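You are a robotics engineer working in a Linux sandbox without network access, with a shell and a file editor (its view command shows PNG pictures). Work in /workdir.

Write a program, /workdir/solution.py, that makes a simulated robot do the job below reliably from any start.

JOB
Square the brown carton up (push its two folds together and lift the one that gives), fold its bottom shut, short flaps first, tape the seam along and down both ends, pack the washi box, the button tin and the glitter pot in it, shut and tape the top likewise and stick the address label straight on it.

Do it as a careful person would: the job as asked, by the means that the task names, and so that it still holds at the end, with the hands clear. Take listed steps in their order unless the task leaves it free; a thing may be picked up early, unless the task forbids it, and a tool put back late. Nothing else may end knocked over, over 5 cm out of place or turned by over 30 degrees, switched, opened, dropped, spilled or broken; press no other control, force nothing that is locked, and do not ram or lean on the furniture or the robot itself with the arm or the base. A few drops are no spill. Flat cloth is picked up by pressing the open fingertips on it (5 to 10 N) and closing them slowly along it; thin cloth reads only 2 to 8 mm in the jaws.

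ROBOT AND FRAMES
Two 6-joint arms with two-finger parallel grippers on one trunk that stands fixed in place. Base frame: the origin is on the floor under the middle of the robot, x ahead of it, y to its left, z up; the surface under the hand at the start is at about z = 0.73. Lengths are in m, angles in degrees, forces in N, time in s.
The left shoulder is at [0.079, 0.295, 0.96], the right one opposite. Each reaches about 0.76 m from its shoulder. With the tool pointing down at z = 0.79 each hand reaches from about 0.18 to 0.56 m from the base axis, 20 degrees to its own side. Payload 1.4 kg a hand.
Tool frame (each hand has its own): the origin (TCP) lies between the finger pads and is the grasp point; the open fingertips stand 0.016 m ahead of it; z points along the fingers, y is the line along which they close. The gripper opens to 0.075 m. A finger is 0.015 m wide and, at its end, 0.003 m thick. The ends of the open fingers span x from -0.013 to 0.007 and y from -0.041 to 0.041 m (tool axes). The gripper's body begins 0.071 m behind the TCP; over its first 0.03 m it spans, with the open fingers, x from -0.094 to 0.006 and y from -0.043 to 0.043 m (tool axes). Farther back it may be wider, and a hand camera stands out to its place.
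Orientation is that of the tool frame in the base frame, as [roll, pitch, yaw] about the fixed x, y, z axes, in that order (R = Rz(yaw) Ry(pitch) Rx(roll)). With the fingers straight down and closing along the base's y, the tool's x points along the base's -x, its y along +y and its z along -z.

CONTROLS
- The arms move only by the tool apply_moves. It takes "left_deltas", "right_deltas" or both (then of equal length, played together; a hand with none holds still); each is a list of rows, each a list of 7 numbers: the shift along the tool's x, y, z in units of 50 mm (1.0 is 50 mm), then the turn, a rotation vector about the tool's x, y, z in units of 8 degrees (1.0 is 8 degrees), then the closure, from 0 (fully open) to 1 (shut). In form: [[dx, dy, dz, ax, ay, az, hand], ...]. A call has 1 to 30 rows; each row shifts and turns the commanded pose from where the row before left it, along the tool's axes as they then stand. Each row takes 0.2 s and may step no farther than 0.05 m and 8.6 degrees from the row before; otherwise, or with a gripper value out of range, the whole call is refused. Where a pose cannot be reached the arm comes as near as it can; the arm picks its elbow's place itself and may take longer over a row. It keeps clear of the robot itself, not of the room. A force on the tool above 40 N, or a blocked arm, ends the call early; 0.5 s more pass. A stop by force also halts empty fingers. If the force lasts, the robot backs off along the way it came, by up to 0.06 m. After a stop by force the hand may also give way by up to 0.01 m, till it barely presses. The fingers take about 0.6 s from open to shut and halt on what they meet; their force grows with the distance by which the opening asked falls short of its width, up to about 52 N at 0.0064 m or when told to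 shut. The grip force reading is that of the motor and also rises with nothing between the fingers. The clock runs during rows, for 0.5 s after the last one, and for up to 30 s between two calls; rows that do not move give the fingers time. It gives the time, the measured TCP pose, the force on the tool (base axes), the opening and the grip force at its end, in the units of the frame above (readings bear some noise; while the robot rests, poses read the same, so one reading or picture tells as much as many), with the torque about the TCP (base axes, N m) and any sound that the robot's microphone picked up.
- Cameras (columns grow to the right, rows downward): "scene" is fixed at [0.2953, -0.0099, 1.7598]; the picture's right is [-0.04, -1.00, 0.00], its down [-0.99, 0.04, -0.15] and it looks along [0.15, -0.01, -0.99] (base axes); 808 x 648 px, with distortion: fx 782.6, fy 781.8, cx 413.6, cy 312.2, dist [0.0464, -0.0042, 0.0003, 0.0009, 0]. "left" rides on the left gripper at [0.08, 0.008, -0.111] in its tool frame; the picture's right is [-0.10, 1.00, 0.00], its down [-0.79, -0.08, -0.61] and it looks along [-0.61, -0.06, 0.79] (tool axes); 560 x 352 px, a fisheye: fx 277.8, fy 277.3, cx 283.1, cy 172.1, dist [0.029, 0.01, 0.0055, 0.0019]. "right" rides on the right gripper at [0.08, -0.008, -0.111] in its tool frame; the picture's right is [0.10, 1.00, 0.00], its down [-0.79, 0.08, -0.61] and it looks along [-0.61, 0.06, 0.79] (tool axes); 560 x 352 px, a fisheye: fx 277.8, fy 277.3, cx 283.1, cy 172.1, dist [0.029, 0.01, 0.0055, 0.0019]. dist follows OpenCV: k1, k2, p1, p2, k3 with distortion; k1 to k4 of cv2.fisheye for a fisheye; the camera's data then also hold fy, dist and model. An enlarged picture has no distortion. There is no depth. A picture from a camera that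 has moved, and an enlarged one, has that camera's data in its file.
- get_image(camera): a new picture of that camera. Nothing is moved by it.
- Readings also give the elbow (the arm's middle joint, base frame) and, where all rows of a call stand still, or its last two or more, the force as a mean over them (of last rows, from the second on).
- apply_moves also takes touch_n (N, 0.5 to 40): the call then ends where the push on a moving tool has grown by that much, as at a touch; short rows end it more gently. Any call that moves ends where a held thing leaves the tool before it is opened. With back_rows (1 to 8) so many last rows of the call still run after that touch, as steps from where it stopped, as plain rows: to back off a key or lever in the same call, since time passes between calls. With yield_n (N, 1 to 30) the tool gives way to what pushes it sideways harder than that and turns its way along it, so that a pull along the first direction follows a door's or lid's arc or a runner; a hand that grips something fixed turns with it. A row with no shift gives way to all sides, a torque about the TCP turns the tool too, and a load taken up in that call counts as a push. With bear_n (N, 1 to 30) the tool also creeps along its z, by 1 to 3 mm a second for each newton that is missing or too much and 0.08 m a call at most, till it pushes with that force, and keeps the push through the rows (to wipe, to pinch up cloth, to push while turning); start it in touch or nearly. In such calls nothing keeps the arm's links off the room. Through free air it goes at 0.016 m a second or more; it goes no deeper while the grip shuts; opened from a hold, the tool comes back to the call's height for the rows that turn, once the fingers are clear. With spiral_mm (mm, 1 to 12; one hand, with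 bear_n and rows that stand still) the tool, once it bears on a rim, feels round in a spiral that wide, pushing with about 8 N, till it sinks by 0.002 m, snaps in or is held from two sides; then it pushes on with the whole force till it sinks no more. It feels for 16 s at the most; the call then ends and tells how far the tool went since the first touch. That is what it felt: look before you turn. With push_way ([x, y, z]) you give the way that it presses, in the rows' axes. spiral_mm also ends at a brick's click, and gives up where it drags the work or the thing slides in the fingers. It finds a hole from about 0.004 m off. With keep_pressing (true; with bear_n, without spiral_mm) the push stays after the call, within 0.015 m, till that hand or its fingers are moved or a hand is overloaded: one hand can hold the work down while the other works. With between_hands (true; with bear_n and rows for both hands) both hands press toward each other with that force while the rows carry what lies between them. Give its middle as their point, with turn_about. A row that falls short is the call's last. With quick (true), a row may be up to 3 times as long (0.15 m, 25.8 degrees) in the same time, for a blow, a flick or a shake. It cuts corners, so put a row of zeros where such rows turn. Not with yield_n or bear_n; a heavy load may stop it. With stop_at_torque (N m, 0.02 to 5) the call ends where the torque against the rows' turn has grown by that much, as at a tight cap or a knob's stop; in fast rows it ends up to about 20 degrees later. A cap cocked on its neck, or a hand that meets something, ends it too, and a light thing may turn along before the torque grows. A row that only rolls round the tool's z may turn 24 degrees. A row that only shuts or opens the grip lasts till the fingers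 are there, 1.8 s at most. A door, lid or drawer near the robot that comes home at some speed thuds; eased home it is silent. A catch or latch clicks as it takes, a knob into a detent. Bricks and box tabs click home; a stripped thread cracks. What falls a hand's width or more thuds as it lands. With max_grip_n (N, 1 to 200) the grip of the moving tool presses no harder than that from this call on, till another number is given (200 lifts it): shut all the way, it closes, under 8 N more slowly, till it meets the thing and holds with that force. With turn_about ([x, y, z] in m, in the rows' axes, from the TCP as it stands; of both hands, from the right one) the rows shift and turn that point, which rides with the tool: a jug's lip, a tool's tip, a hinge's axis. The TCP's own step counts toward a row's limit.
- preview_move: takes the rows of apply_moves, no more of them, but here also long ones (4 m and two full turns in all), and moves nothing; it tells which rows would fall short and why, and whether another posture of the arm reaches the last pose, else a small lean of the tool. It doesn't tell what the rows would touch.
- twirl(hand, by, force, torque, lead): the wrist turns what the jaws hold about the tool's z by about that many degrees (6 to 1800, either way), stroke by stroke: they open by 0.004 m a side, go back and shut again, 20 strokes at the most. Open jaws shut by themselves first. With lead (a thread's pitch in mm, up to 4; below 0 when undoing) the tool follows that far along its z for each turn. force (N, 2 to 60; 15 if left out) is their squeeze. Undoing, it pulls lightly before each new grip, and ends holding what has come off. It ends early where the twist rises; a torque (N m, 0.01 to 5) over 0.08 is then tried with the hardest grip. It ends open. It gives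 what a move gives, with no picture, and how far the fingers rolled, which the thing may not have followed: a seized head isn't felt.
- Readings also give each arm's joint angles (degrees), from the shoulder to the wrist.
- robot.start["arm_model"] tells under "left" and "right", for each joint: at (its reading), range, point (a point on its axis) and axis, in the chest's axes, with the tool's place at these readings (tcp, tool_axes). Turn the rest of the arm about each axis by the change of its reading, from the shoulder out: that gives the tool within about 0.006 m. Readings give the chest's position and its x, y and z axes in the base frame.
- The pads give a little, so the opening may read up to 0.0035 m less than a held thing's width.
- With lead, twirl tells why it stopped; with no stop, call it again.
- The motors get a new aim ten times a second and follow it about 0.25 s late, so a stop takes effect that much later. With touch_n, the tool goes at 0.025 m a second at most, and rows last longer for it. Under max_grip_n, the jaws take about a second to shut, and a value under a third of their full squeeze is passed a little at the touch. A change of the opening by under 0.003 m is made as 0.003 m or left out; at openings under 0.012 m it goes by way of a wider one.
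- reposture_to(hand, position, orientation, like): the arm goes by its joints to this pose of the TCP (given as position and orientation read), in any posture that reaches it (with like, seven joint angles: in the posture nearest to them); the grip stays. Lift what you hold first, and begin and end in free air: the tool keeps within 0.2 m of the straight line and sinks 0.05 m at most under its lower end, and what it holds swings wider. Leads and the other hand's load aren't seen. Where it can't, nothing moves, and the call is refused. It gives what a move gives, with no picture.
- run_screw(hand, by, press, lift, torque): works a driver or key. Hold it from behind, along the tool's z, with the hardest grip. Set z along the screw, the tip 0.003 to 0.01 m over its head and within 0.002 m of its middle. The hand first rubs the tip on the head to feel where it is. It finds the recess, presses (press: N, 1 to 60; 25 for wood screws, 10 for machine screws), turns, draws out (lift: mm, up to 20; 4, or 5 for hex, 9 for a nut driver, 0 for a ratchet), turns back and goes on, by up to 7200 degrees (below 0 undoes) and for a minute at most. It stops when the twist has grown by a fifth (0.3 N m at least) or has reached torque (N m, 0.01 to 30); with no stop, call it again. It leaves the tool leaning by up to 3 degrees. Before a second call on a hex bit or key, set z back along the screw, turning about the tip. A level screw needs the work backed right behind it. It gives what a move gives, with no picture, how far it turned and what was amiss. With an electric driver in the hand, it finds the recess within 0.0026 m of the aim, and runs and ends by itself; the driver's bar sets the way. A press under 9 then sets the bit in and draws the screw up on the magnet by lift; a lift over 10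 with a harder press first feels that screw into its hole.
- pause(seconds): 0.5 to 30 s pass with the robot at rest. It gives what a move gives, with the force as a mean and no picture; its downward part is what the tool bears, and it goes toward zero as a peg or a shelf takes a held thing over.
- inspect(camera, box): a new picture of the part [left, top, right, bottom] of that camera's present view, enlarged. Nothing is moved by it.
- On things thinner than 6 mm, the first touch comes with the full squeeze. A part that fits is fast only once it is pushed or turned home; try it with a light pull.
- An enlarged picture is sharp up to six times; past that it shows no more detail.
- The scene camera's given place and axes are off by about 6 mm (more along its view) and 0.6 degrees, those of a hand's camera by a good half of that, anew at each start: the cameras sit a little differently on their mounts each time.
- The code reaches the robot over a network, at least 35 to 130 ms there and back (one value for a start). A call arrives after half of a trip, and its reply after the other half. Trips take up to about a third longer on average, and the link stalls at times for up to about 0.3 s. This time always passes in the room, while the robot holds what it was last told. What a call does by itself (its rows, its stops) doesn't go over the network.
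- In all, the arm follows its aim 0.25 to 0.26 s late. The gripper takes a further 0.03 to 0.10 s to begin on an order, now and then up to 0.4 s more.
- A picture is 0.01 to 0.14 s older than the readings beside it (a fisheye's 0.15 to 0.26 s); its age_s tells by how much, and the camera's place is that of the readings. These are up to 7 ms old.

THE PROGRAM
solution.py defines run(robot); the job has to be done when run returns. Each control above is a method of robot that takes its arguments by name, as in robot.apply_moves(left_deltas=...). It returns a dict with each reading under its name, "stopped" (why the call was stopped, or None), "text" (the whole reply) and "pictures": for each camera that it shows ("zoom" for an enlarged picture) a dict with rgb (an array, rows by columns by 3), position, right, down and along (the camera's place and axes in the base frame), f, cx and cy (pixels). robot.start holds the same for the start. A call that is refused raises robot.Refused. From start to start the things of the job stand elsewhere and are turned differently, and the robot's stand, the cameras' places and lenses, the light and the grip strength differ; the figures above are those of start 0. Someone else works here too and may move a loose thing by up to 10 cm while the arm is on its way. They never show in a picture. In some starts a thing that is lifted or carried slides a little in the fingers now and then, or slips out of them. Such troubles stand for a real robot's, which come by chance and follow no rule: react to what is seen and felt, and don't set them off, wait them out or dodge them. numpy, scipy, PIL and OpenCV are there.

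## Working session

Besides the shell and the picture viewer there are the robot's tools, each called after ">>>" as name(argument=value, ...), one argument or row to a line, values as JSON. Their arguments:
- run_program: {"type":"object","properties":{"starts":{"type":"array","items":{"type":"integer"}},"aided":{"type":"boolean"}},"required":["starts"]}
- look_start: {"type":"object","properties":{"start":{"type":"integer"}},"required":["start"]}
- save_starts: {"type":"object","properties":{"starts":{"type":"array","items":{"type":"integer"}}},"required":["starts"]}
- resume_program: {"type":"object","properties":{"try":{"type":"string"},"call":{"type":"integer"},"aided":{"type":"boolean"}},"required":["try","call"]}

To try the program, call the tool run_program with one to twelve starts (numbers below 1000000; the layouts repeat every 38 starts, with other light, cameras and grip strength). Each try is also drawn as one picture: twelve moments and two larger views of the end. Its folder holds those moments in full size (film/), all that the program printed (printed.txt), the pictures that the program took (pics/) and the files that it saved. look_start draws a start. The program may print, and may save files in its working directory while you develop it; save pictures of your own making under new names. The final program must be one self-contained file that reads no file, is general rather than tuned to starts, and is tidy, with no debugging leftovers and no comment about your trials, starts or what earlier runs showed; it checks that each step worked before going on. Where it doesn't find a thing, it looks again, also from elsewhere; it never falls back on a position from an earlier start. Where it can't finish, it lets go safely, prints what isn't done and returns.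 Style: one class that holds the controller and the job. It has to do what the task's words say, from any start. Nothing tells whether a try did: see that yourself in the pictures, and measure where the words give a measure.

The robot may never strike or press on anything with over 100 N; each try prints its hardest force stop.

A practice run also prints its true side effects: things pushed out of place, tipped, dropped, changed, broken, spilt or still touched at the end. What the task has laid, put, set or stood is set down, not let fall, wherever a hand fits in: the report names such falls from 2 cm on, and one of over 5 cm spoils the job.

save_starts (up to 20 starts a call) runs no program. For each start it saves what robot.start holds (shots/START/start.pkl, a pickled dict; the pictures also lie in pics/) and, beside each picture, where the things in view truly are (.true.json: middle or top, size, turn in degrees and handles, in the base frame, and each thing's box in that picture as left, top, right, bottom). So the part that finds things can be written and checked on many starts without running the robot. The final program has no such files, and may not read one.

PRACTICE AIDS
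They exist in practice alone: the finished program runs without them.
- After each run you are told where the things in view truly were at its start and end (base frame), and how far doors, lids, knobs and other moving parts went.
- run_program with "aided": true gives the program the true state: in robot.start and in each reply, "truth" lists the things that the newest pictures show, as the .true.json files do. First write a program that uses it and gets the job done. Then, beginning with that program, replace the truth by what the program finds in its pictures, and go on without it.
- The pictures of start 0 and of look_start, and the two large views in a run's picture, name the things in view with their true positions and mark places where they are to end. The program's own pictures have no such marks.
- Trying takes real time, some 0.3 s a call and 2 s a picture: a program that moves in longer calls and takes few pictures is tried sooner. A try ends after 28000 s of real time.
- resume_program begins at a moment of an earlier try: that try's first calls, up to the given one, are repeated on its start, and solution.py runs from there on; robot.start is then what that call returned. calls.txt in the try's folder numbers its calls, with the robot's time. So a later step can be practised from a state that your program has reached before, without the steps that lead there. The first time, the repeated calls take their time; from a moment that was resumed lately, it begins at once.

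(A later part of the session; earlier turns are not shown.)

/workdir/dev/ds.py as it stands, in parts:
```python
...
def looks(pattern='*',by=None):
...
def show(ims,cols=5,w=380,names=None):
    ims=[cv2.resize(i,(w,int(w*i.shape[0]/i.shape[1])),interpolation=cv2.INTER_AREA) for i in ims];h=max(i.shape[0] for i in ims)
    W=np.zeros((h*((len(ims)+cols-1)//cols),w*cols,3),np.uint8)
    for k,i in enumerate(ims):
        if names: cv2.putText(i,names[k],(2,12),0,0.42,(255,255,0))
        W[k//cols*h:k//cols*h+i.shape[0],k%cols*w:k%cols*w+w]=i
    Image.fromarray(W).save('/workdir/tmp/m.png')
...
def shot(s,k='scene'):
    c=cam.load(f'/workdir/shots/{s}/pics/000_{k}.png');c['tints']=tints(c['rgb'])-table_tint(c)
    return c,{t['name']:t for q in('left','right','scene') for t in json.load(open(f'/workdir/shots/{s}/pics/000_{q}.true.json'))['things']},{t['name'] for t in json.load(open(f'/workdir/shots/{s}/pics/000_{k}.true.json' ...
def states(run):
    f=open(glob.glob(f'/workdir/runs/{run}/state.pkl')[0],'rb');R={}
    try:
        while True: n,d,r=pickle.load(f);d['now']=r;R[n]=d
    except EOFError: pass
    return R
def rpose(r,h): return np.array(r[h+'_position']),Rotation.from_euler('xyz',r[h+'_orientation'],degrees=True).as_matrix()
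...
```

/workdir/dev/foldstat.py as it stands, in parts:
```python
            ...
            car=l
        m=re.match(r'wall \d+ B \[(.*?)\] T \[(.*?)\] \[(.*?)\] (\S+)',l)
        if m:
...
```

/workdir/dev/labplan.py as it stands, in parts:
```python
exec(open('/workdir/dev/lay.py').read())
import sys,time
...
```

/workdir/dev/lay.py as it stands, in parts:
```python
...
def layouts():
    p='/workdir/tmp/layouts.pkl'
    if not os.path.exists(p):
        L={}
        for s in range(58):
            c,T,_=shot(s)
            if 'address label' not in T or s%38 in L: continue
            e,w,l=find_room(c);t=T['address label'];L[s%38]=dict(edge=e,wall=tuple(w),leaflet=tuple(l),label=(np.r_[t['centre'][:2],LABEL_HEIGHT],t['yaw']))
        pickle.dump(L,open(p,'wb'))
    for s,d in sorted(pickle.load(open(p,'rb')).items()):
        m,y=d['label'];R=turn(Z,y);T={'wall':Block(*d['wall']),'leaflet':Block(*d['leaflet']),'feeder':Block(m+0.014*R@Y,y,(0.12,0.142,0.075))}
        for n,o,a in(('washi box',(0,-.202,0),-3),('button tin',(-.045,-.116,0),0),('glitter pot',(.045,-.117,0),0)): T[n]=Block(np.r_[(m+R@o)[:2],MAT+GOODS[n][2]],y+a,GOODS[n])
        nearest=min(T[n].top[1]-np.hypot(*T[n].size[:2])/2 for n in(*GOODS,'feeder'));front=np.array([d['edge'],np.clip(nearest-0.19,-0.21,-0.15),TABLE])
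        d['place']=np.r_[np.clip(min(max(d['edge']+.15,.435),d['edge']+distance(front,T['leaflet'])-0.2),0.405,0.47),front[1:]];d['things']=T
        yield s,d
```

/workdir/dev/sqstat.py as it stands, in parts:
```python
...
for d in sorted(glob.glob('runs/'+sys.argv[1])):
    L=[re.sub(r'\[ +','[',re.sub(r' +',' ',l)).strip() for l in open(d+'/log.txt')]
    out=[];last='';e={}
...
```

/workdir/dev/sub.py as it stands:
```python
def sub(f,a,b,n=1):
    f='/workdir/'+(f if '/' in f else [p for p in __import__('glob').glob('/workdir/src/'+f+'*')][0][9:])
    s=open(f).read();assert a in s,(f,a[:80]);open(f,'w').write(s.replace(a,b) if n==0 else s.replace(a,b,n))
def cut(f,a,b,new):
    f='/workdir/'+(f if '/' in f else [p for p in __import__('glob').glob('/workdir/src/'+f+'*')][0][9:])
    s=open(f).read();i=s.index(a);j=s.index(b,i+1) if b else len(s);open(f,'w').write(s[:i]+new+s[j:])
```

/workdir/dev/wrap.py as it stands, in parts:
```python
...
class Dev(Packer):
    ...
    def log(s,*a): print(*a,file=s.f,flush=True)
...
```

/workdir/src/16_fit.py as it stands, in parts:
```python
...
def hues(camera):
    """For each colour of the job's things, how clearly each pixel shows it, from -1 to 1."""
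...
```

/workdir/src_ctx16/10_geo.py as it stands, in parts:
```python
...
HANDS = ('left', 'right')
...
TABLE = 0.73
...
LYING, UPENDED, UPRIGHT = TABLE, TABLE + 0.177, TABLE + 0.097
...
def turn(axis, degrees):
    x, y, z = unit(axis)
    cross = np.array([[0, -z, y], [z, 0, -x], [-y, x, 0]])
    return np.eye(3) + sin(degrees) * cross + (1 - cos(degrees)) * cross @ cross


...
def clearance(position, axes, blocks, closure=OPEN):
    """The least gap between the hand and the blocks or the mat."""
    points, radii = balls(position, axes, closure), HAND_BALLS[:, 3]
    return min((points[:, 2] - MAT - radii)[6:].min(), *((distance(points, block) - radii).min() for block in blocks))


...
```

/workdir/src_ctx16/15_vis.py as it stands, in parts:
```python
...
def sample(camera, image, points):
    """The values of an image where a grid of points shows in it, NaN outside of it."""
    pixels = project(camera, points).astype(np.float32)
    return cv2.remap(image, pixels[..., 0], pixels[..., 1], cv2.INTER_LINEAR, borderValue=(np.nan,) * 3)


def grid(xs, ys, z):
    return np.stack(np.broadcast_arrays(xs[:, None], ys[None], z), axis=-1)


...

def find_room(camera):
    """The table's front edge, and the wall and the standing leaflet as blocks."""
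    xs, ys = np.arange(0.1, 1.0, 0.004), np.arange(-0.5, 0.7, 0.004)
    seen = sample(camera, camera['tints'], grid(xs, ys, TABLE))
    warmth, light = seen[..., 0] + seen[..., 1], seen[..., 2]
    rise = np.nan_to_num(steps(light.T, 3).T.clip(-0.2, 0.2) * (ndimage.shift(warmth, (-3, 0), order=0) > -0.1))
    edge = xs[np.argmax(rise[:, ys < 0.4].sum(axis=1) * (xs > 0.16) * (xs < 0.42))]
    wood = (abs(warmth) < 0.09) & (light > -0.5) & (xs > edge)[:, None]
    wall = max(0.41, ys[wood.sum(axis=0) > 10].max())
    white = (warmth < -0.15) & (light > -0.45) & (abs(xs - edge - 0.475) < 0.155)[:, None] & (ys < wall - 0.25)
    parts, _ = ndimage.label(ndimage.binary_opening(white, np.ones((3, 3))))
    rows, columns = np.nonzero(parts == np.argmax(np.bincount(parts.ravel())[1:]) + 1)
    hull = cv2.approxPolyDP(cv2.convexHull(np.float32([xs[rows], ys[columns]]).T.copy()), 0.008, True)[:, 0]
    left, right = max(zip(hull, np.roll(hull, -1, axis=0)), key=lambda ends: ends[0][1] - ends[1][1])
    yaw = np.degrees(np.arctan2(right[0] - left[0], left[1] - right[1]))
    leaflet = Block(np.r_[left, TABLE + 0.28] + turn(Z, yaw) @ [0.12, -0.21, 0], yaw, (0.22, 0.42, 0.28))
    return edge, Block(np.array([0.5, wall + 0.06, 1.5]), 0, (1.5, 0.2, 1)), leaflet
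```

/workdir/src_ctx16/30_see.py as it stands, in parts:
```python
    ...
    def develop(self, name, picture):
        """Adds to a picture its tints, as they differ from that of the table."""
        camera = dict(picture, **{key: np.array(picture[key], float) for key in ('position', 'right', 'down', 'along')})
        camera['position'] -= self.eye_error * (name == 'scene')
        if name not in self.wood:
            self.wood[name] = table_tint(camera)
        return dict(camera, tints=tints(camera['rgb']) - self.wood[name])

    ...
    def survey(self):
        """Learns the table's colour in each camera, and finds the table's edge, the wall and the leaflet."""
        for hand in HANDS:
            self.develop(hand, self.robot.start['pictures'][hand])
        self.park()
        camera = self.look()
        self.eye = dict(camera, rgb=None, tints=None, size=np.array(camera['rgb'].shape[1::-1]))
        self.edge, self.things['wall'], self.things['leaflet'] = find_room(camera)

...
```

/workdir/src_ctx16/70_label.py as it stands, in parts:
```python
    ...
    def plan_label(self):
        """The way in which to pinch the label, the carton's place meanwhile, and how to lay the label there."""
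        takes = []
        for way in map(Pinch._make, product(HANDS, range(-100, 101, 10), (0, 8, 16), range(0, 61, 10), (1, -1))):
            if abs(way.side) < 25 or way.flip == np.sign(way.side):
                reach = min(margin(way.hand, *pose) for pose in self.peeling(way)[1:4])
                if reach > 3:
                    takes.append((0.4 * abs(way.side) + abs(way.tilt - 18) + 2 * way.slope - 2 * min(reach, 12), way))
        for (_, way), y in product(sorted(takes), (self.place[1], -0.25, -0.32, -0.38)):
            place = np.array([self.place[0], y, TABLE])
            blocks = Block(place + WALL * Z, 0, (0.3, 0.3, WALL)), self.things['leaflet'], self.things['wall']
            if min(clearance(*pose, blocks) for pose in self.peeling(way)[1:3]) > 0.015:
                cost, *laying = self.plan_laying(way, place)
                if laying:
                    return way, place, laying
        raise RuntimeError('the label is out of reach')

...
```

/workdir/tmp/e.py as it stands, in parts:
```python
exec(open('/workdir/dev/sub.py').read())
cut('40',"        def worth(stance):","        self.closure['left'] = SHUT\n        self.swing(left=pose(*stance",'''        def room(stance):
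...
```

```bash
cd /workdir && export OMP_NUM_THREADS=1; python3 - <<'E'
exec(open('dev/sub.py').read())
sub('15','''def find_room(camera):
    """The table's front edge, and the wall and the standing leaflet as blocks."""
''','''def wood_end(camera, edge):
    """How far to the left a picture shows the table."""
    ys = np.arange(0.2, 0.7, 0.004)
    seen = sample(camera, camera['tints'], grid(np.arange(edge, edge + 0.4, 0.004), ys, TABLE))
    wood = (abs(seen[..., 0] + seen[..., 1]) < 0.09) & (seen[..., 2] > -0.5)
    return ys[wood.sum(axis=0) > 10].max(initial=0)


def find_room(camera, left_view):
    """The table's front edge, and the wall and the standing leaflet as blocks."""
''')
cut('15',"    wood = (abs(warmth) < 0.09)","    white =","    wall = max(0.41, wood_end(camera, edge), wood_end(left_view, edge) - 0.025)\n")
sub('30',"""        for hand in HANDS:
            self.develop(hand, self.robot.start['pictures'][hand])
""","""        left_view, _ = (self.develop(hand, self.robot.start['pictures'][hand]) for hand in HANDS)
""")
sub('30',"find_room(camera)","find_room(camera, left_view)")
sub('70',"range(0, 61, 10), (1, -1))","range(0, 71, 10), (1, -1))")
sub('70',"""takes.append((0.4 * abs(way.side) + abs(way.tilt - 18) + 2 * way.slope - 2 * min(reach, 12), way))""",
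"""steep = np.interp(way.tilt, [0, 18, 50, 70], [18, 0, 32, 120])
                    takes.append((0.4 * abs(way.side) + steep + 2 * way.slope - 2 * min(reach, 12), way))""")
sub('dev/lay.py',"find_room(c)","find_room(c,shot(s,'left')[0])")
E
cat src/60_pack.py; dev/sm 105_start99 "." 110 | awk '/packed glitter/{p=1} p' | grep -vE "park|wall|recover|inspect|pause|rise|thing (washi|glitter)|label" | cut -c1-100 | sed -n 1,40p
```

```text
    # The goods

    def others(self, name=None):
        return [block for other, block in self.things.items() if other != name]

    def grasp(self, thing, yaw, lean):
        """The pose that takes a thing by its sides, the camera toward yaw + 180 and lowered by the lean."""
        length, width, height = thing.size
        offset = [0.45 * (width - length), 0, FINGERTIP * cos(lean) - 0.011 - 0.2 * height]
        return thing.top + turn(Z, yaw) @ offset, leaning('left', 0, lean, yaw)

    def best_grasp(self, hand, name, thing, leans):
        """Worth, yaw and lean of the best way to take a thing. The worth is below zero where there is none."""
        def worth(yaw, lean):
            position, axes = self.grasp(thing, yaw, lean)
            reach = min(margin(hand, position + up * Z, axes) for up in (0, 0.07)) - 2
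            return reach if reach < 0 else min(1.5 * reach, 1000 * clearance(position, axes, blocks) - 5, 20) * (1 - abs(lean) / 150)

        blocks = self.others(name)
        yaws = range(-180, 180, 6) if thing.size[0] == thing.size[1] else (thing.yaw, thing.yaw + 180)
        return max((worth(yaw, lean), yaw, lean) for yaw in yaws for lean in leans)

    def best_reach(self, name, thing):
        """Worth, yaw, lean and hand of the best way to take a thing from afar."""
        return max((*self.best_grasp(hand, name, thing, (20, 29, 36, 42, 47)), hand) for hand in HANDS)

    def take(self, hand, name, yaw, lean):
        """Lifts a thing a little. False where it turns out to lie elsewhere."""
        thing = self.things[name]
        position, axes = self.grasp(thing, yaw, lean)
        self.closure[hand] = OPEN
        self.travel(hand, position + 0.065 * Z, axes)
        self.trim(hand)
        seen = fit_thing(self.glance(hand), name, thing.top, 0.12)
        if not seen:
            raise InterruptedError(f'the {name} is not where it was')
        if np.linalg.norm(seen.top - thing.top) > 0.025 or abs(wrap(seen.yaw - thing.yaw, 180)) > 12:
            self.things[name] = seen
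            return False
        self.move(0.012, **{hand: [(position + seen.top - thing.top + up * Z, axes) for up in (0.045, 0)]})
        self.grip(12, **{hand: SHUT})
        self.taken_from[hand] = self.goal[hand]
        self.shift(0.015, **{hand: 0.07 * Z})
        if min(abs(self.now[hand + '_opening'] - width) for width in GOODS[name]) > 0.007:
            raise InterruptedError(f'the fingers missed the {name}')
        return True

    def travel(self, hand, position, axes):
        """Goes to a pose by way of a height that clears the open carton."""
        self.rise(hand)
        self.swing(**{hand: (np.r_[position[:2], self.ceiling(position)], axes)})
        if self.ceiling(position) > position[2]:
            self.move(**{hand: (position, axes)})

    def rise(self, *hands):
        for hand in hands:
            height = self.ceiling(self.goal[hand][0]) - self.goal[hand][0][2]
            if height > 0:
                self.lift(height, hand)

    def ceiling(self, position):
        near = distance(np.r_[position[:2], TABLE], self.things['carton'])
        return max(position[2], np.interp(near, [0.1, 0.2], [self.things['carton'].top[2] + 0.07, 0.9]), 0.9)

    def set_down(self, hand, pose):
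        """Lowers a held thing from a little above a pose, lets go of it and draws the hand up."""
        self.move(0.015, **{hand: (pose[0] + 0.02 * Z, pose[1])})
        self.trim(hand)
        self.move(0.006, **{hand: (pose[0] - 0.002 * Z, pose[1])})
        self.grip(**{hand: max(1 - (self.now[hand + '_opening'] + 0.013) / SPAN, OPEN)})
        del self.taken_from[hand]
        self.shift(0.015, **{hand: 0.055 * Z})

    def free_spot(self, hand, name, lean):
        """Where a hand at this lean can put a thing so that the right hand can take it for the carton."""
        best = 0, None, None
        for x in self.place[0] + np.arange(-0.05, 0.11, 0.035):
            for y in np.arange(-0.145, -0.04, 0.02):
                for yaw in range(-120, 121, 30):
                    spot = Block(np.array([x, y, TABLE + GOODS[name][2]]), yaw, GOODS[name])
                    position, axes = self.grasp(spot, yaw, lean)
                    worth = min(1.5 * margin(hand, position + 0.07 * Z, axes) - 3, 1.5 * margin(hand, position, axes) - 3,
                                1000 * clearance(position, axes, self.others(name)) - 5, 25,
                                1000 * min(distance(spot.top, block) for block in self.others(name)) - 500 * spot.size[0] - 15)
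                    if worth > best[0]:
                        worth = min(worth, self.best_grasp('right', name, spot, [SLOTS[name][2]])[0])
                        best = max(best, (worth, spot, yaw), key=lambda choice: choice[0])
        return best[1:]

    def bring_near(self, hand, name, yaw, lean):
        """Moves a thing to where the right hand reaches it with the fingers down."""
        spot, turned = self.free_spot(hand, name, lean)
        if spot is None:
            raise RuntimeError(f'there is no room for the {name} beside the carton')
        if self.take(hand, name, yaw, lean):
            position, axes = self.grasp(spot, turned, lean)
            self.travel(hand, position + 0.06 * Z, axes)
            self.set_down(hand, (position, axes))
            self.things[name] = spot

    def drag(self, hand, top, by, roll, force):
        """Presses the fingertips on the top of a thing and draws it along."""
        position, axes = pressing(hand, top, roll)
        self.closure[hand] = SHUT
        self.travel(hand, position + 0.03 * Z, axes)
        self.trim(hand)
        self.move(0.008, **{hand: [(position, axes)] + [(*pressing(hand, top + part * by, roll), -force * Z) for part in (0, 0.33, 0.67, 1)]})
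        self.move(**{hand: (*pressing(hand, top + by + 0.05 * Z, roll), 0 * Z)})

    def finger_way(self, hand, roll, start, end):
        """Poses in which the shut fingers come up to a point on a thing's side and push it to another."""
        way, poses = unit(end - start), []
        for point in np.linspace(start - 0.015 * way, end, 4):
            axes = pressing(hand, point - 0.025 * way, roll)[1]
            overhang = PUSH_DEPTH * max(way @ axes[:, 2] / axes[2, 2], 0)
            poses.append(tip(point - (0.007 + overhang) * way, axes))
        return poses

    def pushes(self, name, thing):
        """The pushes that a hand can give a thing, each as hand and poses, with the thing as it would lie afterwards."""
        def room(push):
            hand, poses = push
            return min(min(clearance(*pose, blocks, SHUT), margin(hand, *pose) / 200, (pose[1][:, 0] @ way[:, 0] + 0.45) / 20,
                           -0.02 * pose[1][2, 2]) for pose in poses)

        (length, width, _), blocks, mat = thing.size, self.others(name), feeder_parts(*self.label)[0]
        straight = product(range(0, 360, 90 if length > width else 30), [0], (0.035, 0.06))
        turning = product((90, 270) if length > width else (), (0.03, -0.03), [0.045])
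        for heading, aside, far in (*straight, *turning):
            way = turn(Z, thing.yaw + heading)
            side = thing.top + way @ [-(width if heading % 180 else length) / 2, aside, -PUSH_DEPTH]
            moved = self.resting(thing._replace(yaw=thing.yaw - 1300 * aside), thing.top + (far - 0.75 * abs(aside)) * way[:, 0])
            spine = moved.top + np.outer([-0.5, 0, 0.5], (length - width) * turn(Z, moved.yaw) @ X)
            if (min(distance(spine, block).min() for block in blocks) > width / 2 + 0.012 and moved.top[0] > self.edge + 0.09
                    and distance(flat(moved.top), mat) >= min(distance(flat(thing.top), mat), length / 2)):
                push = max(((hand, self.finger_way(hand, roll, side, side + far * way[:, 0])) for hand in HANDS for roll in (-90, 0, 90)), key=room)
                if room(push) > 0:
                    yield push, moved

    def plan_push(self, name):
        """The first of a few pushes that bring a thing to where a hand can take it, or None."""
        plans = [(0, self.things[name], None)]
        for _ in range(4):
            plans = sorted(((self.best_reach(name, moved)[0], moved, first or push) for _, thing, first in plans
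                            for push, moved in self.pushes(name, thing)), key=lambda plan: -plan[0])[:4] or plans
            if plans[0][0] > 8:
                break
        return plans[0][2]

    def draw_near(self, name, hand, poses):
        """Pushes a thing that no hand can take a stretch nearer."""
        self.closure[hand] = SHUT
        self.travel(hand, poses[0][0] + 0.04 * Z, poses[0][1])
        self.trim(hand)
        self.move(0.008, **{hand: poses + poses[-2:-1]})
        self.rise(hand)
        self.find_thing(name)

    def put_in(self, name, yaw):
        """Takes a thing with the right hand and sets it on the carton's floor."""
        across, along, lean = SLOTS[name]

        def over(across, along, up):
            spot = Block(self.at(across, along, 0) * [1, 1, 0] + (FLOOR + GOODS[name][2] + up) * Z, 0, GOODS[name])
            return self.grasp(spot, self.yaw - 90, lean)

        entry = 0.8 * along - 0.007
        if not self.take('right', name, yaw, lean):
            return False
        self.travel('right', *over(0, entry, 0.19))
        self.trim('right')
        self.move(0.02, right=[over(0, entry, 0.08), over(across, along, 0.065)])
        self.set_down('right', over(across, along, 0))
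        self.move(0.02, right=[over(0, entry, 0.08), over(0, entry, 0.19)])
        return True

    def is_packed(self, name):
        """Looks into the carton for a thing."""
        camera = self.peek('right', self.at(0, 0, -WALL), self.at(0, -0.03, 0.27))
        seen = fit_thing(camera, name, np.r_[self.middle[:2], FLOOR + GOODS[name][2]], HALF_LENGTH, True)
        return bool(seen) and distance(seen.top, self.things['carton']) == 0

    def advance(self, name):
        """Takes a thing one step toward the carton. True where that step has put it in."""
        thing = self.things[name]
        worth, yaw, _ = self.best_grasp('right', name, thing, [SLOTS[name][2]])
        if worth > 3:
            return self.put_in(name, yaw)
        worth, yaw, lean, hand = self.best_reach(name, thing)
        if worth < 1 and (push := self.plan_push(name)):
            self.draw_near(name, *push)
        elif worth > -8:
            self.bring_near(hand, name, yaw, lean)
        else:
            raise RuntimeError(f'the {name} is out of reach')
        return False

    def pack(self, name):
        for _ in range(16):
            try:
                self.find_carton()
                if not self.advance(name):
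                    self.rise(*HANDS)
                    continue
            except InterruptedError:
                self.recover()
                self.find_carton()
            if not self.is_packed(name):
                self.find_thing(name)
                if distance(self.things[name].top, self.things['carton']) > 0:
                    continue
            del self.things[name]
            return
        raise RuntimeError(f'the {name} is not in the carton')
 packed glitter pot True
 thing button scene [700 94] 0.77 err [6 4 0] 
 carton T [547 -338] 33 90 [2 0 0 0] err [2 3] -0.3
375 744 travel:sw l [708 97 881] e [-4 4 -9] [0 1 0] F [9 -4 -1] o 75 m 4 
376 745 travel:mo l [712 97 818] e [0 4 2] [1 0 0] F [-9 3 1] o 75 m 2 
377 746 take:tr l [706 95 806] e [-6 2 -9] [0 0 0] F [8 -2 -1] o 75 m 8 
378 get_image left
 thing button fishe None 0.0 err None 
382 reposture_to clock: 752.5 left_position: [0.2727, 0.2888, 1.0536] left_orientation: [-179.6, 35.
383 reposture_to clock: 753.3 left_position: [0.2722, 0.2888, 1.0534] left_orientation: [-179.7, 35.
 carton T [547 -340] 33 90 [0 0 0 0] err [3 0] -0.1
385 759 travel:sw r [562 -345 964] e [-3 -2 -1] [-2 -1 1] F [-4 2 0] o 75 m 12 
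386 760 travel:mo r [561 -343 949] e [-4 -1 1] [-1 0 1] F [0 0 2] o 75 m 12 
388 get_image right
 thing button fishe None 0.0 err None 
 packed button tin False
 thing button scene [700 94] 0.77 err [6 4 0] 
 carton T [547 -338] 33 90 [2 0 0 2] err [2 2] -0.1
392 774 travel:sw l [704 97 883] e [-8 4 -6] [1 2 -1] F [-9 3 -1] o 75 m 4 
393 775 travel:mo l [713 95 819] e [1 2 3] [1 0 0] F [-9 4 1] o 75 m 2 
394 776 take:tr l [706 95 805] e [-6 2 -11] [1 0 0] F [8 -4 -1] o 75 m 9 
395 get_image left
 thing button fishe None 0.0 err None 
399 reposture_to clock: 782.6 left_position: [0.2716, 0.2895, 1.0536] left_orientation: [-180.0, 35.
400 reposture_to clock: 783.4 left_position: [0.2716, 0.2895, 1.0535] left_orientation: [-180.0, 35.
 carton T [547 -338] 33 90 [2 0 0 0] err [2 2] -0.0
402 789 travel:sw r [565 -342 964] e [1 -1 -1] [-2 -1 1] F [-6 4 -1] o 75 m 12 
403 790 travel:mo r [563 -340 950] e [-1 0 2] [-1 0 1] F [-1 1 1] o 75 m 12 
405 get_image right
 thing button fishe None -0.59 err None 
 packed button tin False
 thing button scene [700 94] 0.77 err [6 4 0] 
 carton T [547 -340] 33 90 [0 0 0 0] err [3 1] 0.4
409 804 travel:sw l [704 93 885] e [-8 0 -4] [0 1 -1] F [-7 2 0] o 75 m 4 
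410 805 travel:mo l [711 94 818] e [-1 1 2] [1 0 0] F [-1 0 2] o 75 m 2 
411 806 take:tr l [706 95 806] e [-6 2 -9] [1 0 0] F [9 -4 -1] o 75 m 9 
412 get_image left
 thing button fishe None 0.0 err None 
416 reposture_to clock: 811.9 left_position: [0.2732, 0.289, 1.0531] left_orientation: [-180.0, 35.7
417 reposture_to clock: 812.6 left_position: [0.2722, 0.289, 1.0532] left_orientation: [-179.9, 35.7
```

```bash
cd /workdir && export OMP_NUM_THREADS=1; sed -n '/^def carton_block/,/^def gun_at/p' src/16_fit.py; cat > tmp/v.py <<'E'
exec(open('/workdir/dev/ds.py').read())
ims=[];N=[]
for d in looks('105_start99','take'):
    if d['n']<380: ims.append(d['camera']['rgb']);N.append(d['name']+d['by'][1]);c=d['camera'];h=hues(c);ims.append((np.dstack([h['teal'],h['hidden'],h['grey']]).clip(0,1)*255).astype(np.uint8));N.append('teal hidden grey');print(d.get('wood'))
show(ims[-2:],2,560,N[-2:])
E
python3 tmp/v.py
```

```text
def carton_block(middle, yaw, shear, flaps):
    if middle[2] > LYING:
        return Block(middle + FLAP * cos(flaps.min()) * Z, yaw, (2 * HALF_WIDTH + 0.01, 2 * HALF_LENGTH + 0.01, WALL))
    wall = 0.16 * (sin(shear) * Z - cos(shear) * turn(Z, yaw) @ Y)
    return Block(middle + wall * [0.5, 0.5, 1], yaw, (WALL + 2 * FLAP, 2 * HALF_LENGTH + 0.16 * abs(cos(shear)), wall[2]))


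def tape_cover(camera, points):
    """In what share of its length a strip of points shows the width of the tape, which is warmer in colour than card."""
    warmth = sample(camera, camera['tints'], points)[..., :2].sum(axis=-1)
    return np.mean((warmth > np.percentile(warmth, 35, axis=0) + 0.1).mean(axis=0) > 0.25)


def hues(camera):
    """For each colour of the job's things, how clearly each pixel shows it, from -1 to 1."""
    red, yellow, light = cv2.split(camera['tints'])
    grey, bright = above(-red - yellow, 0.1, 0.06), above(cv2.morphologyEx(light, cv2.MORPH_CLOSE, np.ones((5, 5))), -0.45, 0.2)
    return {'washi box': above(np.minimum(yellow - 2 * red, yellow), np.interp(light, [-1.5, -0.5], [0.15, 0.09]), 0.05),
            'button tin': above(-red, 0.27, 0.1),
            'glitter pot': above(np.minimum(red - yellow, -1.3 * yellow), 0.35, 0.15),
            'red': above(np.minimum(red - yellow, 1.5 * red + yellow), 0.2, 0.1),
            'orange': above(np.minimum(yellow, 2 * red), 0.16, 0.07),
            'brown': above(red + yellow, 0.09, 0.05),
            'grey': grey, 'white': np.minimum(grey, bright), 'dark': np.minimum(grey, -bright),
            'glare': np.minimum(above(-red - yellow, 0, 0.05), above(light, 0, 0.1)),
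            'hidden': 0.45 * np.minimum(above(-red - yellow, -0.05, 0.06), above(-light, 0.9, 0.3)) - 0.55}


def spots(camera, gain, width, near, reach):
    """The few points, level with a point and within reach of it, round which the gain is highest."""
    points, count = near + grid(*[np.arange(-reach, reach, 0.004)] * 2, 0), int(width / 0.004)
    mean = ndimage.gaussian_filter(np.nan_to_num(sample(camera, gain, points), nan=-1), count / 3, mode='constant', cval=-1)
    peaks = mean == ndimage.maximum_filter(mean, count)
    return points[peaks][np.argsort(-mean[peaks])[:4]]


def fit_solids(camera, gains, model, starts, strides):
    """The values at which each of a model's parts best covers its gain, and the mean gain under them."""
    def score(values):
        image = render(camera, model(*values))
        return sum(np.vdot(gain, image == number) for number, gain in enumerate(gains, 1))

    values = climb(score, [climb(score, starts, strides)], np.array(strides) / 3)
    return values, score(values) / (np.count_nonzero(render(camera, model(*values))) + 50)


def fit_thing(camera, name, near, reach, inside=False):
    """One of the goods as a block, or None where the picture does not show it within reach of a point.

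    Inside the dark carton less of it needs to show, and the pale washi box glares."""
    def model(x, y, yaw=0):
        top = np.array([x, y, near[2]])
        return [cylinder(top, size[0] / 2, size[2]) if rounded else cuboid(top, yaw, size)]

    size, seen = GOODS[name], hues(camera)
    rounded = size[0] == size[1]
    if inside and not rounded:
        seen[name] = np.maximum(seen[name], seen['glare'])
    radius = int(0.4 * size[1] * camera['f'] / np.linalg.norm(camera['position'] - near))
    filled = cv2.morphologyEx(seen[name], cv2.MORPH_CLOSE, cv2.getStructuringElement(cv2.MORPH_ELLIPSE, (2 * radius + 1,) * 2))
    gain = np.max([filled, 0.45 * seen['white'] - 0.55, seen['hidden']], axis=0)
    spot = spots(camera, filled, size[0], near - size[2] / 2 * Z, reach)[0]
    starts = [(*spot[:2], yaw)[:3 - rounded] for yaw in range(-90, 90, 15)]
    (x, y, *yaw), share = fit_solids(camera, [gain], model, starts, (0.008, 0.008, 10)[:3 - rounded])
    coloured = np.vdot(seen[name] > 0, render(camera, model(x, y, *yaw)).astype(float)) > 80
    return Block(np.array([x, y, near[2]]), sum(yaw), size) if share > (-0.4 if inside else 0.3) and coloured else None


def feeder_parts(middle, yaw):
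    """The mat, the feeder and the label on it as blocks, given the middle of the label."""
    return [Block(np.r_[middle[:2], z] + ahead * turn(Z, yaw) @ Y, yaw, size) for ahead, z, size in (
        (-0.072, MAT, (0.17, 0.32, 0)), (0.026, LABEL_HEIGHT, (0.12, 0.118, 0.075)), (0, LABEL_HEIGHT, LABEL))]


def fit_feeder(camera, near):
    """Middle and yaw of the label on its feeder, or None."""
    def model(x, y, yaw):
        return [cuboid(*part) for part in feeder_parts((x, y), yaw)]

    seen, scale = hues(camera), camera['f'] / np.linalg.norm(camera['position'] - near)
    beside_dark = ndimage.maximum_filter(ndimage.minimum_filter(seen['dark'], int(0.008 * scale)), int(0.11 * scale))
    places = near, *spots(camera, np.minimum(seen['white'], beside_dark), 0.09, near, 0.27)
    (x, y, yaw), share = fit_solids(camera, [0.5 * seen['brown'], seen['dark'], 1.5 * seen['white']], model,
                                    [(x, y, yaw) for x, y, _ in places for yaw in range(-180, 180, 12)], (0.01, 0.01, 6))
    white = np.vdot(seen['white'], render(camera, model(x, y, yaw)) == 3) / (LABEL[0] * LABEL[1] * scale**2)
    return (np.array([x, y, LABEL_HEIGHT]), yaw) if share > 0.33 and white > 0.2 else None


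def fit_label(camera, places, yaw):
    """Middle and yaw of the label on the carton, or None. It is sought round the places where it should be."""
    seen, height = hues(camera), places[0][2]
    starts = [(*(place + shift)[:2], yaw + by) for place in places for shift in (0, *0.02 * CIRCLE[::3]) for by in (-12, 0, 12)]
    (x, y, yaw), share = fit_solids(camera, [np.maximum(seen['white'], seen['hidden'])],
                                    lambda x, y, yaw: [cuboid([x, y, height], yaw, LABEL)], starts, (0.006, 0.006, 5))
    return (np.array([x, y, height]), yaw) if share > 0.25 else None


def gun_at(x, y, yaw, stance='flat'):Traceback (most recent call last):
  File "/workdir/tmp/v.py", line 4, in <module>
    if d['n']<380: ims.append(d['camera']['rgb']);N.append(d['name']+d['by'][1]);c=d['camera'];h=hues(c);ims.append((np.dstack([h['teal'],h['hidden'],h['grey']]).clip(0,1)*255).astype(np.uint8));N.append('teal hidden grey');print(d.get('wood'))
                                                                                                                                ~^^^^^^^^
KeyError: 'teal'
```

```bash
cd /workdir && export OMP_NUM_THREADS=1; sed -i "s/h\['teal'\]/h['button tin']/" tmp/v.py; python3 tmp/v.py
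```

```text
{'left': array([0.082, 0.14 , 4.959], dtype=float32), 'right': array([0.078, 0.158, 4.925], dtype=float32), 'scene': array([0.099, 0.157, 4.887], dtype=float32)}
{'left': array([0.082, 0.14 , 4.959], dtype=float32), 'right': array([0.078, 0.158, 4.925], dtype=float32), 'scene': array([0.099, 0.157, 4.887], dtype=float32)}
{'left': array([0.082, 0.14 , 4.959], dtype=float32), 'right': array([0.078, 0.158, 4.925], dtype=float32), 'scene': array([0.099, 0.157, 4.887], dtype=float32)}
{'left': array([0.082, 0.14 , 4.959], dtype=float32), 'right': array([0.078, 0.158, 4.925], dtype=float32), 'scene': array([0.099, 0.157, 4.887], dtype=float32)}
```

View /workdir/tmp/m.png

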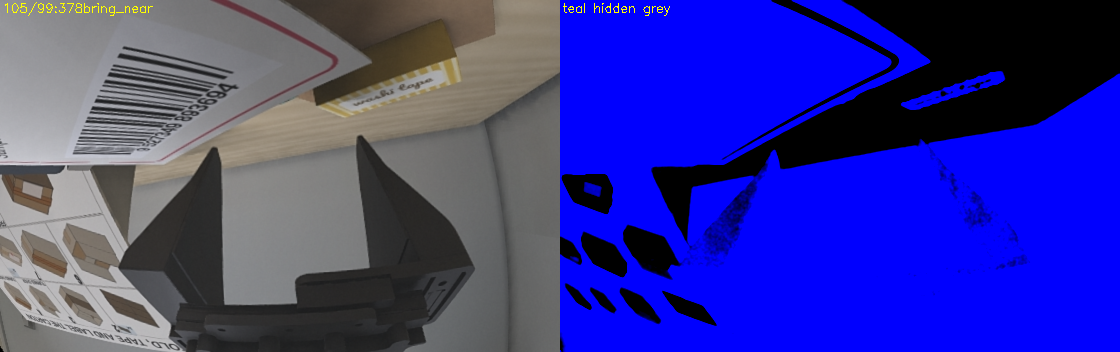

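```bash
cd /workdir && export OMP_NUM_THREADS=1; python3 - <<'E'
exec(open('dev/sub.py').read())
sub('60',"""            return reach if reach < 0 else min(1.5 * reach, 1000 * clearance(position, axes, blocks) - 5, 20) * (1 - abs(lean) / 150)
""","""            return reach if reach < -8 else min(1.5 * reach, 1000 * clearance(position, axes, blocks) - 5, 20) * (1 - abs(lean) / 150)
""")
E
cat > tmp/v.py <<'E'
exec(open('/workdir/dev/ds.py').read())
import re
for d in sorted(glob.glob('runs/105*')+glob.glob('runs/097*')+glob.glob('runs/090*')+glob.glob('runs/086*')):
    L=[re.sub(r'\[ +','[',re.sub(r' +',' ',l)).strip() for l in open(d+'/log.txt')];S=states(d[5:]);W={};n=0;first=[];w=None
    for l in L:
        m=re.match(r'(\d+) ',l)
        if m: n=int(m.group(1));W[n]=w
        m=re.match(r'wall \d+ B \[(.*?)\] T \[(.*?)\] \[(.*?)\] (\S+)',l)
        if m: W[n]=w=m
        if re.match(r'\d+ \d+ fold_long:tr l',l): first.append(n)
    for n in first:
        s=S[n];A=turn(Z,s['yaw']);top=s['level']==UPRIGHT;o=f"{d[5:]:13s} {'T' if top else 'B'} {s['yaw']:3.0f}"
        for k in (1,2,3,6):
            t={h:(rpose(S[n+k]['now'],h)[0]+0.016*rpose(S[n+k]['now'],h)[1][:,2]-s['middle'])@A for h in HANDS}
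            c=(np.array(eval(W[n+k].group(3)))-s['middle'])@A
            o+=f" | c{c[0]*1000:3.0f}"+(f" r{t['right'][0]*1000-30:3.0f}" if k<3 else '')+(f" l{t['left'][0]*1000+83:3.0f},{t['left'][2]*1000:2.0f} a{W[n+k].group(1+top).split(',')[2]}" if k>1 else f",{t['right'][2]*1000:3.0f}")
        print(o)
E
python3 tmp/v.py
```

```text
086_start12   B  -3 | c  4 r  2, -9 | c 12 r  5 l 30,48 a28 | c 12 l 30,48 a28 | c 24 l 29,-8 a30
086_start12   B -12 | c 38 r 12,  5 | c 41 r 15 l 19,43 a17 | c 41 l 28,39 a17 | c 58 l 34,-29 a16
086_start12   B -25 | c 24 r 10,  9 | c 25 r 11 l 24,36 a25 | c 29 l 28,39 a18 | c 55 l 47,-25 a16
086_start12   B -22 | c 27 r  7,  9 | c 27 r  7 l 30,33 a16 | c 26 l 31,31 a18 | c 56 l 45,-38 a16
086_start13   B  -5 | c  2 r -1,-12 | c  6 r  3 l 27,42 a41 | c  6 l 27,45 a38 | c  2 l 40, 1 a90
086_start13   T  15 | c  1 r 10, -5 | c  1 r 13 l 27,39 a45 | c  5 l 29,40 a42 | c  3 l 43, 0 a90
086_start31   B   4 | c 15 r 13, -5 | c 20 r 17 l 29,41 a39 | c 18 l 28,42 a39 | c 18 l 25, 1 a30
086_start31   B -10 | c 38 r 12,  6 | c 40 r 15 l 21,40 a19 | c 42 l 29,37 a20 | c 58 l 37,-29 a25
086_start31   B -15 | c 31 r  4,  5 | c 33 r  6 l 27,36 a18 | c 34 l 31,35 a20 | c 57 l 46,-30 a23
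086_start31   B -23 | c 35 r  8, 12 | c 35 r  7 l 27,31 a17 | c 28 l 28,34 a18 | c 28 l 42,-38 a23
086_start5    B   3 | c  8 r  1, -7 | c 10 r  4 l 29,44 a37 | c 10 l 29,45 a36 | c -6 l 42, 0 a90
090_start0    B   1 | c  4 r -3,-15 | c 11 r  3 l 30,43 a35 | c 11 l 30,43 a35 | c 16 l 23,-9 a32
090_start15   B   2 | c  1 r -5,-14 | c  9 r  2 l 34,44 a36 | c  9 l 35,44 a36 | c -5 l 50,-4 a90
090_start15   B  10 | c 62 r 49, 22 | c 69 r 46 l 41,35 a90 | c 33 l 42,35 a53 | c  3 l 58,-4 a90
090_start9    B  -1 | c  8 r  1,-11 | c 12 r  6 l 32,42 a38 | c 12 l 32,41 a38 | c  4 l 44,-2 a90
097_start61   B  -8 | c  2 r -5,-16 | c  8 r  1 l 25,43 a42 | c 10 l 30,44 a40 | c 15 l 49, 9 a90
097_start65   B  -2 | c  5 r -3,-16 | c 11 r  3 l 27,45 a41 | c 12 l 32,45 a42 | c  4 l 46, 9 a90
097_start66   B   2 | c  5 r  1,-11 | c 10 r  5 l 32,40 a41 | c 11 l 33,40 a41 | c  5 l 43,-0 a90
097_start66   T  16 | c  4 r 13, -2 | c  5 r 17 l 29,37 a43 | c 16 l 31,38 a35 | c  8 l 41,-0 a90
097_start68   B   2 | c 13 r  6, -9 | c 19 r 10 l 31,47 a31 | c 18 l 31,46 a33 | c  4 l 45, 3 a90
097_start73   B   1 | c  5 r -3,-15 | c 10 r  1 l 29,41 a44 | c 13 l 33,44 a41 | c 11 l 42, 5 a90
105_start100  B   2 | c  3 r  3, -9 | c  7 r  7 l 30,39 a46 | c 10 l 31,42 a43 | c  4 l 46, 5 a90
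105_start104  B   0 | c  3 r  1,-11 | c  8 r  6 l 32,42 a41 | c  9 l 33,42 a41 | c  1 l 47, 0 a90
105_start104  T  18 | c  0 r 15, -3 | c  3 r 18 l 29,36 a45 | c 17 l 31,36 a36 | c  8 l 41,-0 a90
105_start106  B  -0 | c  2 r -2,-15 | c  8 r  3 l 31,42 a40 | c  8 l 32,42 a41 | c -3 l 47, 2 a90
105_start106  T  16 | c  1 r 11, -5 | c  2 r 12 l 30,39 a45 | c  4 l 31,39 a44 | c  4 l 52, 4 a90
105_start109  B  -3 | c  4 r -3,-17 | c 12 r  2 l 30,43 a42 | c 12 l 31,45 a40 | c  6 l 46, 7 a90
105_start109  T  13 | c  2 r  8, -8 | c  2 r 11 l 28,40 a48 | c  7 l 32,41 a47 | c  7 l 48, 8 a90
105_start110  B  -2 | c  1 r -2,-15 | c  4 r  2 l 28,42 a49 | c  6 l 31,42 a49 | c 12 l 40,10 a90
105_start111  B   1 | c  9 r -1,-15 | c 12 r  2 l 31,40 a43 | c 14 l 32,44 a39 | c 17 l 43, 5 a90
105_start79   B  -2 | c  4 r -4,-16 | c 13 r  3 l 32,46 a39 | c 14 l 35,47 a38 | c 10 l 47, 6 a90
105_start79   T  15 | c -0 r  8, -9 | c  1 r 11 l 28,38 a48 | c  7 l 32,41 a45 | c  7 l 47, 7 a90
105_start80   B  -4 | c  4 r  3, -6 | c  9 r  8 l 29,42 a36 | c 43 l 36,39 a14 | c 91 l 35,-31 a13
105_start80   B  13 | c 11 r 14, -3 | c 15 r 18 l 35,40 a30 | c 11 l 33,41 a31 | c 11 l 29,-9 a28
105_start99   B  -5 | c -3 r -4,-15 | c  3 r  1 l 33,45 a45 | c  7 l 36,46 a44 | c  9 l 39, 3 a90
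```

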